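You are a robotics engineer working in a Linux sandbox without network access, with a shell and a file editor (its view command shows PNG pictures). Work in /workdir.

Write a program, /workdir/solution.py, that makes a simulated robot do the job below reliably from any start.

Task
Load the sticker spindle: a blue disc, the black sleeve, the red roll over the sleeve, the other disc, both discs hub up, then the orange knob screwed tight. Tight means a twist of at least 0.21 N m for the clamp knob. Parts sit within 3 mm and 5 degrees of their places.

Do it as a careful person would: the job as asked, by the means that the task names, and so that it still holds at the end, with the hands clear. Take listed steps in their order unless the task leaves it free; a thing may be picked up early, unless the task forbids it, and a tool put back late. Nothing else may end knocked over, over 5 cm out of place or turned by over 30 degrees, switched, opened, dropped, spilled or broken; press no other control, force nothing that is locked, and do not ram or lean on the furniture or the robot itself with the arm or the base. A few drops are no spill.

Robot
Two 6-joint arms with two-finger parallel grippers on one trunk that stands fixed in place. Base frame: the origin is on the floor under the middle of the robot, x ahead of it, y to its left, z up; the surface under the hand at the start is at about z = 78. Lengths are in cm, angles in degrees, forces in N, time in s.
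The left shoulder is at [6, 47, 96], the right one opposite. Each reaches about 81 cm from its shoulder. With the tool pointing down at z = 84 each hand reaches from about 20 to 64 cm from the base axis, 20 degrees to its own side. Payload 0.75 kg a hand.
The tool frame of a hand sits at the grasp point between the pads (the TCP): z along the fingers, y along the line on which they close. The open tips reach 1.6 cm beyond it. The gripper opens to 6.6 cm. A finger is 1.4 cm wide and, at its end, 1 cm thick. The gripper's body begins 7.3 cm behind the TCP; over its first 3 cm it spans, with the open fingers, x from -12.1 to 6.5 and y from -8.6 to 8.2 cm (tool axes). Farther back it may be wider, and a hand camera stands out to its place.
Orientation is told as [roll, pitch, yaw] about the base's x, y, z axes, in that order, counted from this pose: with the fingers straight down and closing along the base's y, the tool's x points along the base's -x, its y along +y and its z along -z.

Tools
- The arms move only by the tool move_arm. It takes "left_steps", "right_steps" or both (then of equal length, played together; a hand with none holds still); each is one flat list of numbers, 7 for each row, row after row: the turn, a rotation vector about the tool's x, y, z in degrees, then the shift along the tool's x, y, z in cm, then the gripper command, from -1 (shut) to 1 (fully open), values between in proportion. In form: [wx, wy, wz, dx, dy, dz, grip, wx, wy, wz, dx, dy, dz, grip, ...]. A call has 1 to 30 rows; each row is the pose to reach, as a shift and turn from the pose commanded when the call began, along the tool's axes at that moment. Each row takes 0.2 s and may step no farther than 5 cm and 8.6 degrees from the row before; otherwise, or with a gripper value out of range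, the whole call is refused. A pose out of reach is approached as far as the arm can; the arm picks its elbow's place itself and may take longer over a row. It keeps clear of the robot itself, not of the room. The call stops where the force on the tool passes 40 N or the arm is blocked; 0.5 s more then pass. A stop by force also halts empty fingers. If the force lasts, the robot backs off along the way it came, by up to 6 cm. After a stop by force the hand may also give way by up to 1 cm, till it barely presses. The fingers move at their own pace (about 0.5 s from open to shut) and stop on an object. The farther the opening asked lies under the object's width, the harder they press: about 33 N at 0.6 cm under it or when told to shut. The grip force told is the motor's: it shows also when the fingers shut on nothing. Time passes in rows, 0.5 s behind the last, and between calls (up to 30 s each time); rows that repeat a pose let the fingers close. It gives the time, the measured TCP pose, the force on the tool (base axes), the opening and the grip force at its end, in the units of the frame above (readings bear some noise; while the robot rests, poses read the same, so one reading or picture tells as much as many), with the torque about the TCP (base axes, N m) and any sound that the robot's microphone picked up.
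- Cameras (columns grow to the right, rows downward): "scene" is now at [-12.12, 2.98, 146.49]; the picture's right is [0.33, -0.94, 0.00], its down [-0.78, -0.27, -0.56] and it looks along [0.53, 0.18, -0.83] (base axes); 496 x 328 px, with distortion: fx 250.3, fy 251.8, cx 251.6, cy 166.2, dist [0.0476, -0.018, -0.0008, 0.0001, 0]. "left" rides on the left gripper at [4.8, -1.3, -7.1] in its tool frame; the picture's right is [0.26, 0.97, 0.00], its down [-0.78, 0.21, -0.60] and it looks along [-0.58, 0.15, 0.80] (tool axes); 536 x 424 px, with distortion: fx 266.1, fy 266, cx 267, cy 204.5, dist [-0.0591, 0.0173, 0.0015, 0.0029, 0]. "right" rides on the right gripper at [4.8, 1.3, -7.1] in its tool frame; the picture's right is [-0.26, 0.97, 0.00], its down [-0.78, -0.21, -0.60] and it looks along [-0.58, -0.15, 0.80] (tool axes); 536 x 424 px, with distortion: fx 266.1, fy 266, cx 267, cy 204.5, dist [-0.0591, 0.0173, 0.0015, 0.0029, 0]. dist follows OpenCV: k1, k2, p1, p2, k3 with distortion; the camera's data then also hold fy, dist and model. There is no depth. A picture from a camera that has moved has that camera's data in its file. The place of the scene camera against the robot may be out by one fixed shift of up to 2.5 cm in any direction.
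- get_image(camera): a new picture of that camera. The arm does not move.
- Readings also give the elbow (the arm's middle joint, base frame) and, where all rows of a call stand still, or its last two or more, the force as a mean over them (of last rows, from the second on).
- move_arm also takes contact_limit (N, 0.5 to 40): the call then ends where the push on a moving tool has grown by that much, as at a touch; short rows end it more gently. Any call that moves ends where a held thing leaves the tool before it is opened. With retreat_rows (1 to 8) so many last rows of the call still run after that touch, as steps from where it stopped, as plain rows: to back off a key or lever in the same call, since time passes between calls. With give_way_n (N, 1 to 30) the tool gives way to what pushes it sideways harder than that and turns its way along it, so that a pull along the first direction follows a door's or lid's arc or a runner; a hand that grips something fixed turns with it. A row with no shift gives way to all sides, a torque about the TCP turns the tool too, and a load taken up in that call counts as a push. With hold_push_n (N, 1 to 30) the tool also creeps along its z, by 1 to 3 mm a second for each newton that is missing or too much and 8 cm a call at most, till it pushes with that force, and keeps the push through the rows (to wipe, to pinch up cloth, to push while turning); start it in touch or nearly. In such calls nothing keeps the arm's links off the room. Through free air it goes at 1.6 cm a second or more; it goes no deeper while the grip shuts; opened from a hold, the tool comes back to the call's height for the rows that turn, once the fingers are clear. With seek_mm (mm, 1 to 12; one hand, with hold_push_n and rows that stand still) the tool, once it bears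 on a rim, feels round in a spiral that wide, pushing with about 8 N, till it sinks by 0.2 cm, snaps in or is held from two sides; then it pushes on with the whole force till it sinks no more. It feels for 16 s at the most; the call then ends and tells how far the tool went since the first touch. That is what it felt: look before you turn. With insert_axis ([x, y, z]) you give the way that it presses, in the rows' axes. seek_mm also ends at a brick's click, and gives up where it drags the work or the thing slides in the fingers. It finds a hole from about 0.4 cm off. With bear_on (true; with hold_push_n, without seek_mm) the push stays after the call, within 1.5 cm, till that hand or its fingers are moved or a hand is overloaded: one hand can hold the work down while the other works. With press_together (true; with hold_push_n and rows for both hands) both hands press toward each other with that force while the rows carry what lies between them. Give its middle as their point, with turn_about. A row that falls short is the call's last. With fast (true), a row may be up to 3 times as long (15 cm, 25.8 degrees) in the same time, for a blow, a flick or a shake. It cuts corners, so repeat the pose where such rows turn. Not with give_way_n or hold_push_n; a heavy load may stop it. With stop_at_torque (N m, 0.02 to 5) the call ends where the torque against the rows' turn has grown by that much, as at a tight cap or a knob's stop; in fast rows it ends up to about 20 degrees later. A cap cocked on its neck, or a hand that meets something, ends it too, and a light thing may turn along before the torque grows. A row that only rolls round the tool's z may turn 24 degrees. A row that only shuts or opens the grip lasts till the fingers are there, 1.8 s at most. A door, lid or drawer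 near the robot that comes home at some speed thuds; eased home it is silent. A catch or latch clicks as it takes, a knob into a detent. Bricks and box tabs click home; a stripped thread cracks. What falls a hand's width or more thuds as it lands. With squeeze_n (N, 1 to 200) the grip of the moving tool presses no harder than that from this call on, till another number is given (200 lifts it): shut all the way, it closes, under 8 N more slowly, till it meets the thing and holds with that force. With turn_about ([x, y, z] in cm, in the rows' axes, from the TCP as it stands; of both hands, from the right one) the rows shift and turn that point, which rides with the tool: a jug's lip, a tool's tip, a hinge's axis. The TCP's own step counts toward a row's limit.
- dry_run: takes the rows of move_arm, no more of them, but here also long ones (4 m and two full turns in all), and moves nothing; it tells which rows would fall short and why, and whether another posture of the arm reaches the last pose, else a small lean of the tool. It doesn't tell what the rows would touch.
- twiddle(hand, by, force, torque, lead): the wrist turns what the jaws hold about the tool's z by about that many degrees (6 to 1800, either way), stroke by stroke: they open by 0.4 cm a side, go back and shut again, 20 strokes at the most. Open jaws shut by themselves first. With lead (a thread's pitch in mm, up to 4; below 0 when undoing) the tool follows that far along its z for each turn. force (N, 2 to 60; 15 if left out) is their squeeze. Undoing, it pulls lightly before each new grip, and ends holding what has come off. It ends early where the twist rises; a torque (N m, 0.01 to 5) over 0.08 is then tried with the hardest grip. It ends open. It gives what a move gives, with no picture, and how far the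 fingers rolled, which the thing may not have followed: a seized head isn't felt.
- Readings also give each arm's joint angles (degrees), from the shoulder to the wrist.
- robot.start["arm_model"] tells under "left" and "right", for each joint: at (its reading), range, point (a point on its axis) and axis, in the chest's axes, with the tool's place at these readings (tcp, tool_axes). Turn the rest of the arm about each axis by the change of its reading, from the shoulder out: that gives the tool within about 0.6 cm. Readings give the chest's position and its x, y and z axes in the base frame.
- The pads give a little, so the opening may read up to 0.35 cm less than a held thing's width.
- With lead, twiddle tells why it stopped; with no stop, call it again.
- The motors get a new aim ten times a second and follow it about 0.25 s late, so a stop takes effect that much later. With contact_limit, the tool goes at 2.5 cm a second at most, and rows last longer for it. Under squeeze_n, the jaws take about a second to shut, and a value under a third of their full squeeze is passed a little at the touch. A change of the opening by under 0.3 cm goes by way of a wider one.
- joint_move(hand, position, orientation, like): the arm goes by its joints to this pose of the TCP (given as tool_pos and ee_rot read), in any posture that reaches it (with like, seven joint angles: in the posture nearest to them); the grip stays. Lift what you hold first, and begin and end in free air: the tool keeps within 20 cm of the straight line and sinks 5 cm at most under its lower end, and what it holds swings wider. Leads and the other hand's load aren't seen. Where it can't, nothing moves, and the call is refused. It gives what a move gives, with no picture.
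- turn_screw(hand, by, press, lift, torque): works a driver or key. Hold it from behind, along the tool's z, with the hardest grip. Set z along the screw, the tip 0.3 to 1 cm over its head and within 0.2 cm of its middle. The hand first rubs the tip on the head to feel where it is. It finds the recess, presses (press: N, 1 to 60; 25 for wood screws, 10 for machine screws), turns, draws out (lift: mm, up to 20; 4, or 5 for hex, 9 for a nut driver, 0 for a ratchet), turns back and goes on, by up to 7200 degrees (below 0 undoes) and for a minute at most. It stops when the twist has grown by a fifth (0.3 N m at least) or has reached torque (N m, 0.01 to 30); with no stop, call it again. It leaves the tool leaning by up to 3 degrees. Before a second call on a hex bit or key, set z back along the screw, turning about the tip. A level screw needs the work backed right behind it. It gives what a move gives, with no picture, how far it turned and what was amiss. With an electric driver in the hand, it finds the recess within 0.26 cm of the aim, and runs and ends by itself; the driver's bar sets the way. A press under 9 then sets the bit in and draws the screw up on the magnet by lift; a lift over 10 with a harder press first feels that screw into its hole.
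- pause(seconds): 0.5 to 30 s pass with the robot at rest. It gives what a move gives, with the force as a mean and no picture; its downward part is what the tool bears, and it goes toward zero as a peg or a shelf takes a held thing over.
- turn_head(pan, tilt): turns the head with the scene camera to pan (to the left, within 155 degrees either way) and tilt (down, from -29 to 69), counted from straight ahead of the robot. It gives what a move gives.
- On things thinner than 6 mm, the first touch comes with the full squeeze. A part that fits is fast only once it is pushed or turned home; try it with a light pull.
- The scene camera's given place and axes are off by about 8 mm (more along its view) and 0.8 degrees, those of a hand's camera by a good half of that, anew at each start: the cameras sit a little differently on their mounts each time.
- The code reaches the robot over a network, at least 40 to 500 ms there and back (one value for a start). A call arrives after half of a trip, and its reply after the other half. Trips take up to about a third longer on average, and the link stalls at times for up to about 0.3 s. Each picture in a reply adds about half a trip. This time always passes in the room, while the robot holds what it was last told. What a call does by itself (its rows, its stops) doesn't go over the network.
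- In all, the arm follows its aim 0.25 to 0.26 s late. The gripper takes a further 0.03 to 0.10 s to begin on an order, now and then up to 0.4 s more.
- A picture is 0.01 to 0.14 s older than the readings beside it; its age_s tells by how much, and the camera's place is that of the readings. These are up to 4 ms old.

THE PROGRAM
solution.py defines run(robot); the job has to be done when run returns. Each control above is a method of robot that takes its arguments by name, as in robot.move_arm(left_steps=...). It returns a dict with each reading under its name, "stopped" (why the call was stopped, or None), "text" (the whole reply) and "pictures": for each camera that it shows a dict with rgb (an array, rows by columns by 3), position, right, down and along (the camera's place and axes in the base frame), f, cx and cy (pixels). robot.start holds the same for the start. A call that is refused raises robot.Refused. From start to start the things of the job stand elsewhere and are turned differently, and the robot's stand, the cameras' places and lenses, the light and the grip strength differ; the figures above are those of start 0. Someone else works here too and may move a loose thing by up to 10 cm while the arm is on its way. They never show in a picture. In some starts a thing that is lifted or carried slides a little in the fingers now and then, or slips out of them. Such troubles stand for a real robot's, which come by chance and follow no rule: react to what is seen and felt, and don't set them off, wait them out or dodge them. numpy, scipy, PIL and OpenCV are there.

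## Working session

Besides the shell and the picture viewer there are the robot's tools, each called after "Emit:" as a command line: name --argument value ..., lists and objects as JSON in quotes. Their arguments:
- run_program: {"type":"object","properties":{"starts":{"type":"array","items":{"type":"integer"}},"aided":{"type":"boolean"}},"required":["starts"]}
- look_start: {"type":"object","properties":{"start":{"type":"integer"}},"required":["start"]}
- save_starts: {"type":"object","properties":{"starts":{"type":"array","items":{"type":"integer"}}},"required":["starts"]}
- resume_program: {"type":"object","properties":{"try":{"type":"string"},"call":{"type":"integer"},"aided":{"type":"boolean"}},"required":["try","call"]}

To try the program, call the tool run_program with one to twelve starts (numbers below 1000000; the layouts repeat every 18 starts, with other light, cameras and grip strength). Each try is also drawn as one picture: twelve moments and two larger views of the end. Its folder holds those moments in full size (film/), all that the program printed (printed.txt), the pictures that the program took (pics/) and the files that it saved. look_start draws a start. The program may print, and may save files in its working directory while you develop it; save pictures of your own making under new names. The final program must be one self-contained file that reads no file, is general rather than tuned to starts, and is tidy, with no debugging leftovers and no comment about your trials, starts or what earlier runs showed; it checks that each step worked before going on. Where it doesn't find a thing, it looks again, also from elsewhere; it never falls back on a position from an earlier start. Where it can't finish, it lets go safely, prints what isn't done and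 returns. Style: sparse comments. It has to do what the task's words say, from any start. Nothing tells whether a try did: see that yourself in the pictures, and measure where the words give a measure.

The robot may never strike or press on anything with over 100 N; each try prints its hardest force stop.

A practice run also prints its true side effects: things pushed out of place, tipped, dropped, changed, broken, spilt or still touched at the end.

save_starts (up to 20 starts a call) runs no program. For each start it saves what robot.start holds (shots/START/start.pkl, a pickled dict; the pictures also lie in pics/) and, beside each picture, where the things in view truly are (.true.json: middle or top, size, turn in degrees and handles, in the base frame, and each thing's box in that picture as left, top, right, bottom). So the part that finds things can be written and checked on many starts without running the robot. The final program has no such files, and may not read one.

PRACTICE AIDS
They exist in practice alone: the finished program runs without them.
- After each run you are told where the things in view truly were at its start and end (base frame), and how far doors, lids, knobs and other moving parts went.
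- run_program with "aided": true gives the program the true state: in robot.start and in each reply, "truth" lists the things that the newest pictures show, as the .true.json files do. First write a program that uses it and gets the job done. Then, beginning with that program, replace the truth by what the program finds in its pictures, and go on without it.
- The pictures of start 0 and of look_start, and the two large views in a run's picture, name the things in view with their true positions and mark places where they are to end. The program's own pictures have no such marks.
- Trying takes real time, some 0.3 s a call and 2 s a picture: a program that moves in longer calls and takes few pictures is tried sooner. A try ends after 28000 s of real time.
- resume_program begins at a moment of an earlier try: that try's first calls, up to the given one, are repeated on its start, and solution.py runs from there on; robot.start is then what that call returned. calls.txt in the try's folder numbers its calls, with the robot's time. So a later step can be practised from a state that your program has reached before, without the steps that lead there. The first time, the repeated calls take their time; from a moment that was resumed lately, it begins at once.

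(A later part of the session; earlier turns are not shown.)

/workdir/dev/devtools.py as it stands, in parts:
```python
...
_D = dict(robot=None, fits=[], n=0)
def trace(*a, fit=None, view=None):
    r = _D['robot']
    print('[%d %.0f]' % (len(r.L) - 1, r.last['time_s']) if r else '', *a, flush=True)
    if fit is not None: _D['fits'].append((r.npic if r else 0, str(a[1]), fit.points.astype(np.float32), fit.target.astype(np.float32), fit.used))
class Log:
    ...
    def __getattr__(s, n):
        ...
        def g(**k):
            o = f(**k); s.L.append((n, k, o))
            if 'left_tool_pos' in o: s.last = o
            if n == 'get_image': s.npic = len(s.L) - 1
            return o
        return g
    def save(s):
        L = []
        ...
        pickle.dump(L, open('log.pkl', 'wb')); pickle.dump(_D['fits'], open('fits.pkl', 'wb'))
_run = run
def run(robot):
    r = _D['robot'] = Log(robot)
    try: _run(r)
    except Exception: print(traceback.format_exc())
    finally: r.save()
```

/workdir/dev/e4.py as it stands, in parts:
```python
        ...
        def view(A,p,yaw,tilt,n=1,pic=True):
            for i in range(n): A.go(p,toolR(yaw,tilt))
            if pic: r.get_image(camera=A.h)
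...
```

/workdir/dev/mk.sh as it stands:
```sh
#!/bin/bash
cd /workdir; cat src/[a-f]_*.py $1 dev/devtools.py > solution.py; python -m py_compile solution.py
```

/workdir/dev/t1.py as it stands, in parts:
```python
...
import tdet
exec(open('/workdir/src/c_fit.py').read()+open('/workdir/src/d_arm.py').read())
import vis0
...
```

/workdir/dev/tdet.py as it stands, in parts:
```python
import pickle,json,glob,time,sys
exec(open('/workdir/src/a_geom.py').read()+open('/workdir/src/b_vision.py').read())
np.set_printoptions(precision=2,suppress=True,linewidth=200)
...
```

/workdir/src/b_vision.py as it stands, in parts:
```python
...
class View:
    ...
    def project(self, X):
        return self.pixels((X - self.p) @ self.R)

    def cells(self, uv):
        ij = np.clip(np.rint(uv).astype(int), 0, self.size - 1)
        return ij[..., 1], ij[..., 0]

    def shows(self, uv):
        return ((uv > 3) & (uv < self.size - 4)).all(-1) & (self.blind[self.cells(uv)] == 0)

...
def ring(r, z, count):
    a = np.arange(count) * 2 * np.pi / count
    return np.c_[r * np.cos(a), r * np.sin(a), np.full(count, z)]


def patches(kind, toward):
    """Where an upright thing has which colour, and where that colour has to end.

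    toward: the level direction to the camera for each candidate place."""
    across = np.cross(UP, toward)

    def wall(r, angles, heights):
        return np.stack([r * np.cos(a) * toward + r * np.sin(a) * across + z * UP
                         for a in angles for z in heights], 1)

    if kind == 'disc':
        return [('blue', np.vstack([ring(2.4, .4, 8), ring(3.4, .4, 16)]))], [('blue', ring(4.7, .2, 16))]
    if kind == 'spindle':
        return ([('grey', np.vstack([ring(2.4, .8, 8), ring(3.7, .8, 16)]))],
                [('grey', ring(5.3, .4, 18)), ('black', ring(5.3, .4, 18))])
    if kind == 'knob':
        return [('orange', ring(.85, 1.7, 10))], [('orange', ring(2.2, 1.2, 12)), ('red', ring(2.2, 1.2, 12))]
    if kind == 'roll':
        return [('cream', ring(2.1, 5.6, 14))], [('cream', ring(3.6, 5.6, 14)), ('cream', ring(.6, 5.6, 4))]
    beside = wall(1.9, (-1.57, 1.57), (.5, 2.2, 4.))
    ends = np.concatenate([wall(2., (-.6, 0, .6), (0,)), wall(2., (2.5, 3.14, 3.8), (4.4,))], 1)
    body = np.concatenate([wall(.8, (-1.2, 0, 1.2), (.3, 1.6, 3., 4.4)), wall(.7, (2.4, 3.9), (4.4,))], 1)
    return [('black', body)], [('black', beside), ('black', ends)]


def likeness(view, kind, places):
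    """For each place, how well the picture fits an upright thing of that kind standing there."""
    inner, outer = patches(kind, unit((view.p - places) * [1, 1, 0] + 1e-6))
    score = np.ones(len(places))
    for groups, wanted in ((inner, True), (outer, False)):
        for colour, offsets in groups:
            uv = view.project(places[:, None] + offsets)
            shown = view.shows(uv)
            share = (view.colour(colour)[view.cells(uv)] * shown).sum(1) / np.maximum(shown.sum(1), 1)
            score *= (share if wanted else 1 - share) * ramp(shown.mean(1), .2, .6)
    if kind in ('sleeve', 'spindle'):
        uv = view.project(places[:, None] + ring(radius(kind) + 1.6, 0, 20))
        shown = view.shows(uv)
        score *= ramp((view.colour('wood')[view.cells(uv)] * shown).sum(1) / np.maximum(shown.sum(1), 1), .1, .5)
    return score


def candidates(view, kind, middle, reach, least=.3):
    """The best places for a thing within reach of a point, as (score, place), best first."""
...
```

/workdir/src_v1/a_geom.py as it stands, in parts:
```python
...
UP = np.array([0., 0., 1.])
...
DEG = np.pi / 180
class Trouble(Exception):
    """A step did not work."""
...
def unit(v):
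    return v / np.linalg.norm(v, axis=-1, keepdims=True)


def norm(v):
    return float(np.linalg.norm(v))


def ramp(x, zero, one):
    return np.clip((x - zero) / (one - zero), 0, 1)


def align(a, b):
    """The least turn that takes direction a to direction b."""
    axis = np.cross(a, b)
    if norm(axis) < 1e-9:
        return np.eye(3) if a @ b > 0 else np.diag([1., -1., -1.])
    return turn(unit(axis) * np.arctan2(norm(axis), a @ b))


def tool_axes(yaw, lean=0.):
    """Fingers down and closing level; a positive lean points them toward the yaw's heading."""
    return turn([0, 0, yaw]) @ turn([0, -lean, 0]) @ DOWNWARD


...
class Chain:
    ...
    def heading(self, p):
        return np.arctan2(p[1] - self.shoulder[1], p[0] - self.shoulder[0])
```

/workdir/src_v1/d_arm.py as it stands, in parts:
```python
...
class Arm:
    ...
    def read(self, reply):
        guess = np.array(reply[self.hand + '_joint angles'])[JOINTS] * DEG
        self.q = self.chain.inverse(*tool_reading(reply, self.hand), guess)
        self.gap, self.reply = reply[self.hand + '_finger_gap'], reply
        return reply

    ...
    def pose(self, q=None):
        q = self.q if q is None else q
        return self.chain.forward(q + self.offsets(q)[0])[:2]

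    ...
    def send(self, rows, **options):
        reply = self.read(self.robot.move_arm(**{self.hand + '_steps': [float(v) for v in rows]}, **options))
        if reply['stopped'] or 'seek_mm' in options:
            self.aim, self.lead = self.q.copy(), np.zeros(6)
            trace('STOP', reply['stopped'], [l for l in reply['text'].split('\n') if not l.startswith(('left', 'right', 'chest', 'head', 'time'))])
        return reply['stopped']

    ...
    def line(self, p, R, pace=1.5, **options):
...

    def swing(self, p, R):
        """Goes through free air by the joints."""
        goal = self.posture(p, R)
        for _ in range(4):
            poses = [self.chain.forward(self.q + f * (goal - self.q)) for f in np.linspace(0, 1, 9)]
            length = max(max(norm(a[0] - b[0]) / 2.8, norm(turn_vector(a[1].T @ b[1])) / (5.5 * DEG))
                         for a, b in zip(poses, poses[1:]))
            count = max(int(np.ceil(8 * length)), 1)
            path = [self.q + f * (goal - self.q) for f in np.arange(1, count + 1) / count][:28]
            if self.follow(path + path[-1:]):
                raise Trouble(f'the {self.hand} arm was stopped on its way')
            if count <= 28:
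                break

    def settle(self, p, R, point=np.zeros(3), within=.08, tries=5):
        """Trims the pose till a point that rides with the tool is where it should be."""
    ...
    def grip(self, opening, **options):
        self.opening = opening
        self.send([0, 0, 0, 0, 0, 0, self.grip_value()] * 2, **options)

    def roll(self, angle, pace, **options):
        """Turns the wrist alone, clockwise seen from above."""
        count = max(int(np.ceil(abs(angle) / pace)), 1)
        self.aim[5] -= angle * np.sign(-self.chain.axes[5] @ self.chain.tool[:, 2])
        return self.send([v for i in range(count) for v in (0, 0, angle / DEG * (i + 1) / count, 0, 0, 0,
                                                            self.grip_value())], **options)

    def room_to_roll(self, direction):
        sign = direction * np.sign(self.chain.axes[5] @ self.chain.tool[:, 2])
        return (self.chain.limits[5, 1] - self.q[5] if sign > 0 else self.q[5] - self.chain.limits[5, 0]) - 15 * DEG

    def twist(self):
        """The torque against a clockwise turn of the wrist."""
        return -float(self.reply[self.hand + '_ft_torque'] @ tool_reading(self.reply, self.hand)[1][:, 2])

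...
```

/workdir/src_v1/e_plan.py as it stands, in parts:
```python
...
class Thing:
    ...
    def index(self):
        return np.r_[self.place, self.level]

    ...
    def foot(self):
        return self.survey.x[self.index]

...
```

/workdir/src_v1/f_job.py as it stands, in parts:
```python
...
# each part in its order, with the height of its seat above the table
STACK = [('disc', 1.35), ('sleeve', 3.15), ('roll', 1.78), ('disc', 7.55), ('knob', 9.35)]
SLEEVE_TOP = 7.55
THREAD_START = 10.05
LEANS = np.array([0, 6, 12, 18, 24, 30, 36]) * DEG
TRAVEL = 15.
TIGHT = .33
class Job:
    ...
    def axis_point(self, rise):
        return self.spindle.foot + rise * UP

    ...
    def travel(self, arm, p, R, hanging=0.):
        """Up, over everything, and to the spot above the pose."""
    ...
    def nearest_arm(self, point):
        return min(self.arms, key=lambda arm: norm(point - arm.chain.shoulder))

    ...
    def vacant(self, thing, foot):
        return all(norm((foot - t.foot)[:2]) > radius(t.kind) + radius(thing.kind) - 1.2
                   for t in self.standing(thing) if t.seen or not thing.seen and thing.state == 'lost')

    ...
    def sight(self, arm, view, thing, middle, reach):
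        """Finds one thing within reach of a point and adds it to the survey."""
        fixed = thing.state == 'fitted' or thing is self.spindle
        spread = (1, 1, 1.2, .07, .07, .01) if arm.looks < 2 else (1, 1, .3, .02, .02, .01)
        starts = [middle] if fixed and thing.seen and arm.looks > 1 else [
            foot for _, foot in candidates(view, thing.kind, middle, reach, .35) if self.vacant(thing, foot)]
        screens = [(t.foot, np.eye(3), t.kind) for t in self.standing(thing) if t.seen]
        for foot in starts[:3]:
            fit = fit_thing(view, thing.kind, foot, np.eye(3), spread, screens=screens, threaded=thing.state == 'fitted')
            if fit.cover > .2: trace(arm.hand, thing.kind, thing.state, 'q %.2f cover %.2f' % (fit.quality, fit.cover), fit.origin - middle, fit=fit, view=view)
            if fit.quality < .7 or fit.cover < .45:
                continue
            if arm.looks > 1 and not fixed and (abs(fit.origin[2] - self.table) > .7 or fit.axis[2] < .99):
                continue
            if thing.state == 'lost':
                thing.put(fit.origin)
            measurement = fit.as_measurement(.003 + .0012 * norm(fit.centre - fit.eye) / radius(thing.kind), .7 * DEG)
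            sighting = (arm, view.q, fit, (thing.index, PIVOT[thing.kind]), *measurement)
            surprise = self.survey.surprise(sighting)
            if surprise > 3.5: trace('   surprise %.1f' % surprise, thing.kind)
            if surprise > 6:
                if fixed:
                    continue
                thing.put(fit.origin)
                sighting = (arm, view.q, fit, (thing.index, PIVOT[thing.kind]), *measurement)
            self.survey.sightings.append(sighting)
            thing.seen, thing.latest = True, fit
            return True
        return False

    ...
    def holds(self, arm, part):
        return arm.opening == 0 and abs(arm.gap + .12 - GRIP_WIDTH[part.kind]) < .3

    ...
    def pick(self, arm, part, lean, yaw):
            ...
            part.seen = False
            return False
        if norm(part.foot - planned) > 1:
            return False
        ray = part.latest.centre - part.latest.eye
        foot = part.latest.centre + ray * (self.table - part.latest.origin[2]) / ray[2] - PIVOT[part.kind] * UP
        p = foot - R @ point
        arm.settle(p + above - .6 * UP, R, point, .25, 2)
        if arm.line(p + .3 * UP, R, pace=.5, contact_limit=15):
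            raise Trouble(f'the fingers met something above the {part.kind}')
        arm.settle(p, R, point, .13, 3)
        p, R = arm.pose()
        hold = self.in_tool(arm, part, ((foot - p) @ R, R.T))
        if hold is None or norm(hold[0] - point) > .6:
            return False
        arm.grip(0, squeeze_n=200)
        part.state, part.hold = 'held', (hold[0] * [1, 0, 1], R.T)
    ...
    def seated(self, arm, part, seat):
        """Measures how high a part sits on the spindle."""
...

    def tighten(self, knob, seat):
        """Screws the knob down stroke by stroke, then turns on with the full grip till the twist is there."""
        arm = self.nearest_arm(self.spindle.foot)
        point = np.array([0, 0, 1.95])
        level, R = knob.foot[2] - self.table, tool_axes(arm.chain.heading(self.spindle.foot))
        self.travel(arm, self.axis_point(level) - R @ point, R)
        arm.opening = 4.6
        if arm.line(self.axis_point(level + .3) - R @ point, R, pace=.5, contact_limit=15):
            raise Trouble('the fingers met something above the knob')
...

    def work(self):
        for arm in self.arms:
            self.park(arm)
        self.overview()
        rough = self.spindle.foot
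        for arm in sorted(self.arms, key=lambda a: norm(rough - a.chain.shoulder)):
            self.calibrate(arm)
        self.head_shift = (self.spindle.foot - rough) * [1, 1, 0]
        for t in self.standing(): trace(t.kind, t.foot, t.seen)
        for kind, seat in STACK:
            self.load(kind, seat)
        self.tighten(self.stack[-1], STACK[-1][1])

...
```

```bash
cd /workdir && python - <<'E'
s=open('src/b_vision.py').read()
a=s.index("    beside = wall(1.9"); b=s.index("    if kind in ('sleeve', 'spindle'):")
s=s[:a]+'''    body = np.concatenate([wall(.8, (-1.2, 0, 1.2), (.3, 1.6, 3., 4.4)), wall(.7, (2.4, 3.9), (4.4,))], 1)
    around = [wall(1.9, (a,), (.5, 2.2, 4.)) for a in (-1.57, 1.57)]
    around += [wall(2., (-.6, 0, .6), (0,)), wall(2., (2.5, 3.14, 3.8), (4.4,))]
    return [('black', body)], [('black', points) for points in around]


def likeness(view, kind, places):
    """For each place, how well the picture fits an upright thing of that kind standing there."""
    inner, outer = patches(kind, unit((view.p - places) * [1, 1, 0] + 1e-6))
    score, lenience = np.ones(len(places)), .4 if len(outer) > 2 else 0
    for groups, wanted in ((inner, True), (outer, False)):
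        for colour, offsets in groups:
            uv = view.project(places[:, None] + offsets)
            shown = view.shows(uv)
            share = (view.colour(colour)[view.cells(uv)] * shown).sum(1) / np.maximum(shown.sum(1), 1)
            fitting = (share if wanted else 1 - share) * ramp(shown.mean(1), .2, .6)
            score *= fitting if wanted else lenience + (1 - lenience) * fitting
'''+s[b:]
s=s.replace("""        return ([('grey', np.vstack([ring(2.4, .8, 8), ring(3.7, .8, 16)]))],
                [('grey', ring(5.3, .4, 18)), ('black', ring(5.3, .4, 18))])""","""        return ([('grey', np.vstack([ring(2.4, .8, 8), ring(3.7, .8, 16)]))],
                [('grey', ring(5.3, .4, 18)), ('black', ring(5.3, .4, 18))])""")
open('src/b_vision.py','w').write(s)

s=open('src/d_arm.py').read()
s=s.replace('''    def swing(self, p, R):''','''    def ease(self, p, R, pace=.5):
        """A guarded line; False if it is blocked. Friction alone can trip the guard once."""
        for _ in range(4):
            before = self.pose()[0]
            if not self.line(p, R, pace, contact_limit=15):
                return True
            if _ and norm(self.pose()[0] - p) > norm(before - p) - .3:
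                break
        return False

    def swing(self, p, R):''').replace("""        for _ in range(4):
            before = self.pose()[0]""","""        for attempt in range(4):
            before = self.pose()[0]""").replace("if _ and norm(","if attempt and norm(")
s=s.replace("[l for l in reply['text'].split('\\n') if not l.startswith(('left', 'right', 'chest', 'head', 'time'))])","[l for l in reply['text'].split('\\n') if not l.startswith(('left', 'right', 'chest', 'head', 'time', 'stopped'))])").replace("trace('STOP', reply['stopped'],","trace('STOP', str(reply['stopped'])[:70],")
open('src/d_arm.py','w').write(s)

s=open('src/f_job.py').read()
s=s.replace('''        starts = [middle] if fixed and thing.seen and arm.looks > 1 else [
            foot for _, foot in candidates(view, thing.kind, middle, reach, .35) if self.vacant(thing, foot)]
''','''        starts = [middle] if thing.seen and arm.looks > 1 else []
        if not (fixed and starts):
            starts += [foot for _, foot in candidates(view, thing.kind, middle, reach) if self.vacant(thing, foot)]
''').replace("for foot in starts[:3]:","for foot in starts[:4]:").replace("if fit.quality < .7 or fit.cover < .45:","if fit.quality < (.7 if fixed or foot is middle else .8) or fit.cover < .45:")
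s=s.replace("if arm.line(p + .3 * UP, R, pace=.5, contact_limit=15):","if not arm.ease(p + .3 * UP, R):")
a=s.index("    def tighten("); b=s.index("    def work(self):")
s=s[:a]+'''    def take_knob(self, arm, knob, level):
        """Winds the open hand back and closes it lightly on the knob."""
        point = np.array([0, 0, 1.95])
        arm.roll(-arm.room_to_roll(-1), 22 * DEG)
        R = arm.pose()[1]
        R = align(R[:, 2], -UP) @ R
        arm.settle(self.axis_point(level) - R @ point, R, point, .12)
        arm.grip(0, squeeze_n=16)
        if not self.holds(arm, knob):
            raise Trouble('the fingers missed the knob')

    def cinch(self, arm, friction):
        """Turns on in small steps with the full grip; True once the twist is there."""
        arm.grip(0, squeeze_n=200)
        twists = []
        while len(twists) < 20 and arm.room_to_roll(1) > -5 * DEG:
            arm.roll(5 * DEG, 2.5 * DEG)
            twists.append(arm.twist() - friction)
            if max(twists) > TIGHT and sum(t > .8 * TIGHT for t in twists) > 1:
                break
            if len(twists) > 5 and np.mean(twists[-4:]) < .1:
                break
        trace('cinch', np.array(twists), friction)
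        return sum(t > .8 * TIGHT for t in twists) > 1

    def tighten(self, knob, seat):
        """Screws the knob down stroke by stroke till it is tight."""
        arm = self.nearest_arm(self.spindle.foot)
        level, R = knob.foot[2] - self.table, tool_axes(arm.chain.heading(self.spindle.foot))
        self.travel(arm, self.axis_point(level + 2), R)
        arm.opening = 4.6
        if not arm.ease(self.axis_point(level + 2.2), R):
            raise Trouble('the fingers met something above the knob')
        idle, tight = [.04], False
        for _ in range(14):
            self.take_knob(arm, knob, max(level, seat))
            before, overdue = arm.q[5], level < seat - .15
            stopped = arm.roll(arm.room_to_roll(1) - overdue * 60 * DEG, 16 * DEG, stop_at_torque=.12)
            level -= PITCH * abs(arm.q[5] - before) / (2 * np.pi)
            trace('stroke %.0f' % (abs(arm.q[5] - before) / DEG), 'level %.2f' % level, 'twist %.3f' % arm.twist(), arm.gap, arm.pose()[0] - self.spindle.foot)
            if stopped or overdue:
                tight = arm.room_to_roll(1) > 40 * DEG and self.cinch(arm, np.clip(np.median(idle), .03, .1))
            else:
                idle.append(arm.twist())
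            arm.grip(4.)
            if tight:
                break
        if not self.seated(arm, knob, seat):
            raise Trouble('the knob is not down on the disc')
        if not tight:
            raise Trouble('the knob does not get tight')
        self.tight = True

'''+s[b:]
s=s.replace("THREAD_START = 10.05\n","THREAD_START = 10.\nPITCH = .1\n").replace("('knob', 9.35)","('knob', 9.37)")
open('src/f_job.py','w').write(s)
s=open('dev/devtools.py').read()
s=s.replace("*a, flush=True)","*a, file=_D['out'], flush=True)").replace("n=0)","n=0, out=open('trace.txt', 'w'))")
s=s.replace("            if 'left_tool_pos' in o: s.last = o\n","""            if 'left_tool_pos' in o: s.last = o
            for l in o.get('text', '').split('\\n'):
                if any(w in l for w in ('sound', 'heard', 'thud', 'crack', 'click', 'micro')): trace('SOUND', l)
""")
s=s.replace("_run = run\n","""_print = print
def print(*a, **k):
    if 'file' not in k: trace('PRINT', *a)
    _print(*a, **k)
_run = run
""").replace("open('trace.txt', 'w'))","None)").replace("    r = _D['robot'] = Log(robot)\n","    _D['out'] = open('trace.txt', 'w'); r = _D['robot'] = Log(robot)\n")
open('dev/devtools.py','w').write(s)
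E
dev/mk.sh; python dev/tdet.py | sed -E 's/\| di[^|]*//; s/\| ro[^|]*//; s/\| kn[^|]*//; s/\| sp.*//' | paste - - 
```

```text
0  | sl 0.90 [0.44 40,20] [0.43 85,5] [0.42 55,0] 	1  | sl 0.85 [0.50 47,12] [0.45 55,-7] [0.44 80,-5] 
2  | sl 0.79 [0.44 59,7] [0.39 33,22] [0.39 53,9] 	3  | sl 0.71 [0.53 58,27] [0.45 79,5] [0.45 61,-2] 
4  | sl 0.79 [0.54 37,16] [0.51 39,21] [0.49 64,27] 	5  | sl 0.48 [0.45 82,-9] [0.44 62,-13] [0.43 24,-12] 
6  | sl 0.58 [0.48 42,28] [0.47 44,20] [0.45 51,11] 	7  | sl [0.44 69,-7] [0.41 52,1] [0.40 83,-6] [0.38 25,-12] 
8  | sl 0.69 [0.46 82,12] [0.45 57,25] [0.44 56,17] 	9  | sl 0.88 [0.46 58,7] [0.40 39,14] [0.38 82,10] 
10  | sl 0.88 [0.51 80,-4] [0.45 55,9] [0.44 80,-8] 	11  | sl 0.79 [0.43 86,9] [0.42 82,21] [0.39 81,4] 
12  | sl 0.87 [0.60 57,24] [0.51 59,25] [0.45 48,16] 	13  | sl 0.82 [0.49 48,0] [0.47 75,20] [0.42 45,12] 
14  | sl 0.60 [0.53 50,30] [0.44 46,-2] [0.43 32,22] 	15  | sl 0.80 [0.49 43,11] [0.49 60,19] [0.43 76,2] 
16  | sl 0.84 [0.61 63,17] [0.46 80,0] [0.43 61,9] 	17  | sl 0.80 [0.47 41,28] [0.45 29,31] 0.41 
18  | sl 0.86 [0.46 82,3] [0.44 36,26] [0.43 56,1] 	19  | sl 0.85 [0.48 45,11] [0.46 82,-4] [0.41 77,-7] 
20  | sl 0.67 [0.56 53,-5] 0.55 [0.50 38,15] 	21  | sl 0.62 [0.50 79,0] [0.48 45,11] [0.45 49,-4] 
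22  | sl [0.55 56,24] [0.53 37,9] 0.50 [0.48 55,23] 	23  | sl 0.55 [0.48 69,-12] [0.46 23,-5] [0.45 23,-12] 
24  | sl 0.70 [0.46 48,12] [0.44 78,20] [0.41 40,21] 	25  | sl [0.50 45,12] [0.47 46,5] [0.44 84,-4] [0.39 30,1] 
26  | sl 0.80 [0.61 58,13] [0.45 56,7] [0.44 84,-4] 	27  | sl 0.92 [0.51 62,33] [0.46 63,33] [0.45 57,34] 
28  | sl 0.80 [0.56 54,5] [0.45 81,-4] [0.44 81,-8] 	29  | sl 0.73 [0.46 43,25] [0.45 82,4] [0.42 56,2] 
30  | sl 0.89 [0.51 48,9] [0.44 63,30] [0.42 80,0] 	31  | sl 0.78 [0.47 42,18] [0.44 76,20] [0.43 46,12] 
32  | sl 0.67 [0.42 60,11] 0.39 [0.36 55,31] 	33  | sl 0.69 [0.62 65,27] [0.47 55,2] [0.46 39,29] 
34  | sl 0.68 [0.63 57,15] [0.42 53,22] [0.41 48,-3] 	35  | sl 0.92 [0.51 48,11] [0.44 78,19] [0.43 75,30] 
```

Emit:
run_program --starts '[37,38,39,40,42,44,46,47,48,49,51,52]'

```text
start 37: the program ran to its end; ended at 361 s after 233 calls; force stops 0; side effects: none; picture: runs/014_start37/film.png
truly, at the start (base frame, cm): guide disc middle [38.3, 13.4, 78.9], turned 74.0 degrees; core sleeve middle [32.6, -15.4, 80.2], turned -51.0 degrees; sticker roll middle [47.1, -24.4, 80.8], turned -126.0 degrees; guide disc middle [51.5, 8.5, 78.9], turned -95.0 degrees; clamp knob middle [34.3, -10.1, 78.9], turned 71.0 degrees; parcel scale tare button middle [57.6, -25.0, 84.4], slid to -0.0 (shut 0.0, open 0.2); parcel scale middle [69.5, -19.0, 97.0], turned -90.0 degrees; rubber stamp middle [66.0, -46.0, 90.9], turned -80.0 degrees
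truly, at the end (base frame, cm): guide disc middle [42.2, -7.5, 80.3], turned 18.0 degrees; sticker roll middle [42.2, -7.6, 82.6], turned -120.0 degrees; guide disc middle [42.2, -7.5, 86.5], turned -105.0 degrees; clamp knob middle [42.2, -7.5, 88.3], turned 43.0 degrees; parcel scale tare button middle [57.6, -25.0, 84.4], slid to -0.0 (shut 0.0, open 0.2)
truly, parts that move: parcel scale tare button slides from 0 (shut) to 2 (open) mm: -0 at the start, -0 to -0 on the way, -0 at the end; mode dial turns from -40 (shut) to 40 (open) degrees: -40 at the start, -40 to -40 on the way, -40 at the end; undo key slides from 0 (shut) to 3 (open) mm: -0 at the start, -0 to -0 on the way, -0 at the end; feed key slides from 0 (shut) to 3 (open) mm: -0 at the start, -0 to -0 on the way, -0 at the end; print key slides from 0 (shut) to 3 (open) mm: -0 at the start, -0 to -0 on the way, -0 at the end
The spindle is loaded.

start 38: the program ran to its end; ended at 371 s after 224 calls; force stops 0; side effects: none; picture: runs/014_start38/film.png
truly, at the start (base frame, cm): guide disc middle [37.2, 18.2, 78.9], turned 151.0 degrees; core sleeve middle [52.5, 16.6, 80.2], turned 74.0 degrees; sticker roll middle [42.9, -6.5, 80.8], turned 164.0 degrees; guide disc middle [54.5, 26.9, 78.9], turned -105.0 degrees; clamp knob middle [39.3, 3.4, 78.9], turned -65.0 degrees; parcel scale tare button middle [62.6, -10.0, 84.4], slid to -0.0 (shut 0.0, open 0.2)
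truly, at the end (base frame, cm): guide disc middle [47.2, 7.5, 80.3], turned 150.0 degrees; sticker roll middle [47.1, 7.6, 82.6], turned 176.0 degrees; guide disc middle [47.2, 7.5, 86.5], turned -125.0 degrees; clamp knob middle [47.2, 7.5, 88.3], turned -142.0 degrees
truly, parts that move: parcel scale tare button slides from 0 (shut) to 2 (open) mm: -0 at the start, -0 to -0 on the way, -0 at the end; feed key slides from 0 (shut) to 3 (open) mm: -0 at the start, -0 to -0 on the way, -0 at the end; mode dial turns from -40 (shut) to 40 (open) degrees: -40 at the start, -40 to -40 on the way, -40 at the end; undo key slides from 0 (shut) to 3 (open) mm: -0 at the start, -0 to -0 on the way, -0 at the end; print key slides from 0 (shut) to 3 (open) mm: -0 at the start, -0 to -0 on the way, -0 at the end
The spindle is loaded.

start 39: the program ran to its end; ended at 403 s after 235 calls; force stops 0; side effects: none; picture: runs/014_start39/film.png
truly, at the start (base frame, cm): guide disc middle [34.1, 11.9, 78.9], turned -85.0 degrees; core sleeve middle [51.3, 7.3, 80.2], turned 89.0 degrees; sticker roll middle [35.0, -16.0, 80.8], turned -152.0 degrees; guide disc middle [46.5, 15.8, 78.9], turned -167.0 degrees; clamp knob middle [27.0, -6.6, 78.9], turned 104.0 degrees; parcel scale tare button middle [52.6, -20.0, 84.4], slid to -0.0 (shut 0.0, open 0.2); parcel scale middle [64.5, -14.0, 97.0], turned -90.0 degrees
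truly, at the end (base frame, cm): guide disc middle [37.2, -2.5, 80.3], turned -97.0 degrees; sticker roll middle [37.3, -2.6, 82.6], turned -140.0 degrees; guide disc middle [37.2, -2.5, 86.5], turned 170.0 degrees; clamp knob middle [37.2, -2.5, 88.3], turned 14.0 degrees; parcel scale tare button middle [52.6, -20.0, 84.4], slid to -0.0 (shut 0.0, open 0.2)
truly, parts that move: parcel scale tare button slides from 0 (shut) to 2 (open) mm: -0 at the start, -0 to -0 on the way, -0 at the end; feed key slides from 0 (shut) to 3 (open) mm: -0 at the start, -0 to -0 on the way, -0 at the end; mode dial turns from -40 (shut) to 40 (open) degrees: -40 at the start, -40 to -40 on the way, -40 at the end; undo key slides from 0 (shut) to 3 (open) mm: -0 at the start, -0 to -0 on the way, -0 at the end; printer lid turns from 0 (shut) to 105 (open) degrees: -0 at the start, -0 to -0 on the way, -0 at the end; print key slides from 0 (shut) to 3 (open) mm: -0 at the start, -0 to -0 on the way, -0 at the end
The spindle is loaded.

start 40: the program ran to its end; ended at 444 s after 285 calls; force stops 0; side effects: none; picture: runs/014_start40/film.png
truly, at the start (base frame, cm): guide disc middle [39.8, 24.5, 78.9], turned -92.0 degrees; core sleeve middle [37.1, -13.0, 80.2], turned -135.0 degrees; sticker roll middle [28.3, -16.2, 80.8], turned -28.0 degrees; guide disc middle [40.1, 12.5, 78.9], turned 107.0 degrees; clamp knob middle [48.6, 4.7, 78.9], turned 121.0 degrees; parcel scale tare button middle [52.6, -20.0, 84.4], slid to -0.0 (shut 0.0, open 0.2); parcel scale middle [64.5, -14.0, 97.0], turned -90.0 degrees; rubber stamp middle [61.0, -41.0, 90.9], turned -80.0 degrees
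truly, at the end (base frame, cm): guide disc middle [50.4, 1.9, 79.0], turned -11.0 degrees; core sleeve middle [37.2, -2.5, 83.4], turned -126.0 degrees; sticker roll middle [37.2, -2.5, 82.6], turned -25.0 degrees; guide disc middle [37.2, -2.5, 80.3], turned 97.0 degrees; clamp knob middle [48.4, 5.1, 78.9], turned 116.0 degrees; parcel scale tare button middle [52.6, -20.0, 84.4], slid to -0.0 (shut 0.0, open 0.2); rubber stamp middle [61.0, -41.0, 90.9], turned -80.0 degrees
truly, parts that move: parcel scale tare button slides from 0 (shut) to 2 (open) mm: -0 at the start, -0 to -0 on the way, -0 at the end; undo key slides from 0 (shut) to 3 (open) mm: -0 at the start, -0 to -0 on the way, -0 at the end; print key slides from 0 (shut) to 3 (open) mm: -0 at the start, -0 to -0 on the way, -0 at the end; feed key slides from 0 (shut) to 3 (open) mm: -0 at the start, -0 to -0 on the way, -0 at the end; mode dial turns from -40 (shut) to 40 (open) degrees: -40 at the start, -40 to -40 on the way, -40 at the end
Trying again: the left arm was stopped on its way
Trying again: the disc was not found
Trying again: the disc was not found
Trying again: the disc was not found
Trying again: the disc was not found
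Stopped: the disc was not found
Not done: the disc is not fitted, the knob is not fitted, the knob is not tight

start 42: the program ran to its end; ended at 353 s after 221 calls; force stops 0; side effects: none; picture: runs/014_start42/film.png
truly, at the start (base frame, cm): guide disc middle [30.6, 25.7, 78.9], turned 117.0 degrees; core sleeve middle [45.5, -7.1, 80.2], turned 64.0 degrees; sticker roll middle [37.4, 0.9, 80.8], turned -75.0 degrees; guide disc middle [44.9, 25.3, 78.9], turned 13.0 degrees; clamp knob middle [29.1, 3.4, 78.9], turned -104.0 degrees; parcel scale tare button middle [52.6, -5.0, 84.4], slid to -0.0 (shut 0.0, open 0.2); rubber stamp middle [61.0, -26.0, 90.9], turned -80.0 degrees; parcel scale middle [64.5, 1.0, 97.0], turned -90.0 degrees
truly, at the end (base frame, cm): guide disc middle [37.2, 12.5, 80.3], turned 111.0 degrees; sticker roll middle [37.3, 12.4, 82.6], turned -65.0 degrees; guide disc middle [37.2, 12.5, 86.5], turned -3.0 degrees; clamp knob middle [37.2, 12.5, 88.3], turned -99.0 degrees; rubber stamp middle [61.0, -26.0, 90.9], turned -80.0 degrees
truly, parts that move: parcel scale tare button slides from 0 (shut) to 2 (open) mm: -0 at the start, -0 to -0 on the way, -0 at the end; mode dial turns from -40 (shut) to 40 (open) degrees: -40 at the start, -40 to -40 on the way, -40 at the end; undo key slides from 0 (shut) to 3 (open) mm: -0 at the start, -0 to -0 on the way, -0 at the end; feed key slides from 0 (shut) to 3 (open) mm: -0 at the start, -0 to -0 on the way, -0 at the end
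The spindle is loaded.

start 44: the program ran to its end; ended at 369 s after 226 calls; force stops 0; side effects: none; picture: runs/014_start44/film.png
truly, at the start (base frame, cm): guide disc middle [36.4, 13.2, 78.9], turned -159.0 degrees; core sleeve middle [48.6, -3.5, 80.2], turned 93.0 degrees; sticker roll middle [49.4, -20.9, 80.8], turned -94.0 degrees; guide disc middle [49.3, 7.0, 78.9], turned -127.0 degrees; clamp knob middle [36.3, -2.9, 78.9], turned -52.0 degrees; parcel scale tare button middle [57.6, -25.0, 84.4], slid to -0.0 (shut 0.0, open 0.2)
truly, at the end (base frame, cm): guide disc middle [42.2, -7.5, 86.5], turned 164.0 degrees; sticker roll middle [42.3, -7.5, 82.6], turned -78.0 degrees; guide disc middle [42.2, -7.5, 80.3], turned -140.0 degrees; clamp knob middle [42.2, -7.5, 88.3], turned 4.0 degrees; parcel scale tare button middle [57.6, -25.0, 84.4], slid to -0.0 (shut 0.0, open 0.2)
truly, parts that move: parcel scale tare button slides from 0 (shut) to 2 (open) mm: -0 at the start, -0 to -0 on the way, -0 at the end; mode dial turns from -40 (shut) to 40 (open) degrees: -40 at the start, -40 to -40 on the way, -40 at the end; feed key slides from 0 (shut) to 3 (open) mm: -0 at the start, -0 to -0 on the way, -0 at the end; undo key slides from 0 (shut) to 3 (open) mm: -0 at the start, -0 to -0 on the way, -0 at the end
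The spindle is loaded.

start 46: the program ran to its end; ended at 357 s after 216 calls; force stops 0; side effects: none; picture: runs/014_start46/film.png
truly, at the start (base frame, cm): guide disc middle [28.9, -4.4, 78.9], turned -10.0 degrees; core sleeve middle [45.3, -8.3, 80.2], turned 178.0 degrees; sticker roll middle [53.3, -5.4, 80.8], turned -26.0 degrees; guide disc middle [34.9, 13.1, 78.9], turned 91.0 degrees; clamp knob middle [31.7, -21.3, 78.9], turned -68.0 degrees; parcel scale tare button middle [52.6, -30.0, 84.4], slid to -0.0 (shut 0.0, open 0.2)
truly, at the end (base frame, cm): guide disc middle [37.2, -12.5, 80.3], turned -24.0 degrees; sticker roll middle [37.2, -12.5, 82.6], turned -21.0 degrees; guide disc middle [37.2, -12.5, 86.5], turned 168.0 degrees; clamp knob middle [37.2, -12.5, 88.3], turned -87.0 degrees; parcel scale tare button middle [52.6, -30.0, 84.4], slid to -0.0 (shut 0.0, open 0.2)
truly, parts that move: parcel scale tare button slides from 0 (shut) to 2 (open) mm: -0 at the start, -0 to -0 on the way, -0 at the end; feed key slides from 0 (shut) to 3 (open) mm: -0 at the start, -0 to -0 on the way, -0 at the end; mode dial turns from -40 (shut) to 40 (open) degrees: -40 at the start, -40 to -40 on the way, -40 at the end; undo key slides from 0 (shut) to 3 (open) mm: -0 at the start, -0 to -0 on the way, -0 at the end; printer lid turns from 0 (shut) to 105 (open) degrees: -0 at the start, -0 to -0 on the way, -0 at the end; print key slides from 0 (shut) to 3 (open) mm: -0 at the start, -0 to -0 on the way, -0 at the end
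The spindle is loaded.

start 47: the program ran to its end; ended at 425 s after 216 calls; force stops 0; side effects: none; picture: runs/014_start47/film.png
truly, at the start (base frame, cm): guide disc middle [36.5, 16.4, 78.9], turned 154.0 degrees; core sleeve middle [51.2, 11.4, 80.2], turned 165.0 degrees; sticker roll middle [44.5, -8.3, 80.8], turned 27.0 degrees; guide disc middle [43.1, 30.2, 78.9], turned -163.0 degrees; clamp knob middle [36.7, -9.8, 78.9], turned -151.0 degrees; parcel scale tare button middle [57.6, -15.0, 84.4], slid to -0.0 (shut 0.0, open 0.2); parcel scale middle [69.5, -9.0, 97.0], turned -90.0 degrees; rubber stamp middle [66.0, -36.0, 90.9], turned -80.0 degrees
truly, at the end (base frame, cm): guide disc middle [42.2, 2.5, 80.3], turned 141.0 degrees; sticker roll middle [42.2, 2.5, 82.6], turned 37.0 degrees; guide disc middle [42.2, 2.5, 86.5], turned 171.0 degrees; clamp knob middle [42.2, 2.5, 88.3], turned -166.0 degrees
truly, parts that move: parcel scale tare button slides from 0 (shut) to 2 (open) mm: -0 at the start, -0 to -0 on the way, -0 at the end; mode dial turns from -40 (shut) to 40 (open) degrees: -40 at the start, -40 to -40 on the way, -40 at the end; feed key slides from 0 (shut) to 3 (open) mm: -0 at the start, -0 to -0 on the way, -0 at the end; undo key slides from 0 (shut) to 3 (open) mm: -0 at the start, -0 to -0 on the way, -0 at the end
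The spindle is loaded.

start 48: the program ran to its end; ended at 307 s after 214 calls; force stops 1, the hardest at 40 N; side effects: spool roll is still touched; picture: runs/014_start48/film.png
truly, at the start (base frame, cm): guide disc middle [38.8, 20.9, 78.9], turned -160.0 degrees; core sleeve middle [32.8, 2.7, 80.2], turned -179.0 degrees; sticker roll middle [38.3, 9.0, 80.8], turned -6.0 degrees; guide disc middle [50.5, 13.0, 78.9], turned -1.0 degrees; clamp knob middle [46.2, -22.5, 78.9], turned -42.0 degrees; parcel scale tare button middle [57.6, -20.0, 84.4], slid to -0.0 (shut 0.0, open 0.2); parcel scale middle [69.5, -14.0, 97.0], turned -90.0 degrees
truly, at the end (base frame, cm): guide disc middle [38.8, 20.9, 78.9], turned -160.0 degrees; core sleeve middle [42.2, -2.5, 83.4], turned 171.0 degrees; sticker roll middle [47.6, 8.4, 94.6], turned 2.0 degrees; guide disc middle [42.2, -2.5, 80.3], turned -16.0 degrees; clamp knob middle [46.2, -22.5, 78.9], turned -42.0 degrees; parcel scale tare button middle [57.6, -20.0, 84.4], slid to -0.0 (shut 0.0, open 0.2); parcel scale middle [69.5, -14.0, 97.0], turned -90.0 degrees
truly, parts that move: parcel scale tare button slides from 0 (shut) to 2 (open) mm: -0 at the start, -0 to -0 on the way, -0 at the end; mode dial turns from -40 (shut) to 40 (open) degrees: -40 at the start, -40 to -40 on the way, -40 at the end; undo key slides from 0 (shut) to 3 (open) mm: -0 at the start, -0 to -0 on the way, -0 at the end; feed key slides from 0 (shut) to 3 (open) mm: -0 at the start, -0 to -0 on the way, -0 at the end; print key slides from 0 (shut) to 3 (open) mm: -0 at the start, -0 to -0 on the way, -0 at the end; terminal power switch turns from -12 (shut) to 12 (open) degrees: 12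 at the start, 12 to 12 on the way, 12 at the end; printer lid turns from 0 (shut) to 105 (open) degrees: -0 at the start, -0 to -0 on the way, -0 at the end
Trying again: the roll sticks on the spindle
Trying again: the roll sticks on the spindle
Trying again: the roll sticks on the spindle
Stopped: the roll is not in the hand as it should be
Stopped: the roll is not in the hand as it should be
Not done: the roll is not fitted, the disc is not fitted, the knob is not fitted, the knob is not tight

start 49: the program ran to its end; ended at 357 s after 215 calls; force stops 0; side effects: none; picture: runs/014_start49/film.png
truly, at the start (base frame, cm): guide disc middle [34.3, 21.4, 78.9], turned -132.0 degrees; core sleeve middle [30.7, 12.1, 80.2], turned 87.0 degrees; sticker roll middle [34.3, -9.8, 80.8], turned -117.0 degrees; guide disc middle [47.4, 16.7, 78.9], turned 21.0 degrees; clamp knob middle [27.3, -5.5, 78.9], turned -99.0 degrees; parcel scale tare button middle [52.6, -15.0, 84.4], slid to -0.0 (shut 0.0, open 0.2); parcel scale middle [64.5, -9.0, 97.0], turned -90.0 degrees
truly, at the end (base frame, cm): guide disc middle [37.2, 2.5, 86.5], turned -145.0 degrees; sticker roll middle [37.2, 2.6, 82.6], turned -107.0 degrees; guide disc middle [37.2, 2.5, 80.3], turned 1.0 degrees; clamp knob middle [37.2, 2.5, 88.3], turned -92.0 degrees; parcel scale tare button middle [52.6, -15.0, 84.4], slid to -0.0 (shut 0.0, open 0.2); rubber stamp middle [61.0, -36.0, 90.9], turned -80.0 degrees
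truly, parts that move: parcel scale tare button slides from 0 (shut) to 2 (open) mm: -0 at the start, -0 to -0 on the way, -0 at the end; feed key slides from 0 (shut) to 3 (open) mm: -0 at the start, -0 to -0 on the way, -0 at the end; mode dial turns from -40 (shut) to 40 (open) degrees: -40 at the start, -40 to -40 on the way, -40 at the end; undo key slides from 0 (shut) to 3 (open) mm: -0 at the start, -0 to -0 on the way, -0 at the end; print key slides from 0 (shut) to 3 (open) mm: -0 at the start, -0 to -0 on the way, -0 at the end
The spindle is loaded.

start 51: the program ran to its end; ended at 204 s after 119 calls; force stops 0; side effects: none; picture: runs/014_start51/film.png
truly, at the start (base frame, cm): guide disc middle [43.1, 27.8, 78.9], turned -95.0 degrees; core sleeve middle [38.2, -13.3, 80.2], turned 68.0 degrees; sticker roll middle [47.9, -11.5, 80.8], turned -105.0 degrees; guide disc middle [46.3, 16.3, 78.9], turned -103.0 degrees; clamp knob middle [37.5, -18.8, 78.9], turned 159.0 degrees; parcel scale tare button middle [57.6, -15.0, 84.4], slid to -0.0 (shut 0.0, open 0.2)
truly, at the end (base frame, cm): guide disc middle [43.1, 27.8, 78.9], turned -95.0 degrees; core sleeve middle [42.2, 2.5, 83.4], turned 62.0 degrees; sticker roll middle [42.3, 2.6, 82.6], turned -88.0 degrees; guide disc middle [42.3, 2.5, 80.3], turned -117.0 degrees; clamp knob middle [37.5, -18.8, 78.9], turned 159.0 degrees
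truly, parts that move: parcel scale tare button slides from 0 (shut) to 2 (open) mm: -0 at the start, -0 to -0 on the way, -0 at the end
Trying again: there is no room to take the disc
Trying again: there is no room to take the disc
Trying again: there is no room to take the disc
Trying again: there is no room to take the disc
Trying again: there is no room to take the disc
Stopped: there is no room to take the disc
Not done: the disc is not fitted, the knob is not fitted, the knob is not tight

start 52: the program ran to its end; ended at 423 s after 227 calls; force stops 0; side effects: none; picture: runs/014_start52/film.png
truly, at the start (base frame, cm): guide disc middle [32.7, 8.3, 78.9], turned -170.0 degrees; core sleeve middle [28.1, -21.1, 80.2], turned -46.0 degrees; sticker roll middle [38.2, -19.1, 80.8], turned 179.0 degrees; guide disc middle [34.0, 25.0, 78.9], turned -129.0 degrees; clamp knob middle [43.8, -7.9, 78.9], turned -67.0 degrees; parcel scale tare button middle [52.6, -20.0, 84.4], slid to -0.0 (shut 0.0, open 0.2); parcel scale middle [64.5, -14.0, 97.0], turned -90.0 degrees; rubber stamp middle [61.0, -41.0, 90.9], turned -80.0 degrees
truly, at the end (base frame, cm): guide disc middle [37.2, -2.5, 80.3], turned -170.0 degrees; sticker roll middle [37.2, -2.5, 82.6], turned -168.0 degrees; guide disc middle [37.2, -2.5, 86.5], turned -44.0 degrees; clamp knob middle [37.2, -2.5, 88.3], turned -157.0 degrees; parcel scale tare button middle [52.6, -20.0, 84.4], slid to -0.0 (shut 0.0, open 0.2); rubber stamp middle [61.0, -41.0, 90.9], turned -80.0 degrees
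truly, parts that move: parcel scale tare button slides from 0 (shut) to 2 (open) mm: -0 at the start, -0 to -0 on the way, -0 at the end; feed key slides from 0 (shut) to 3 (open) mm: -0 at the start, -0 to -0 on the way, -0 at the end
The spindle is loaded.
```

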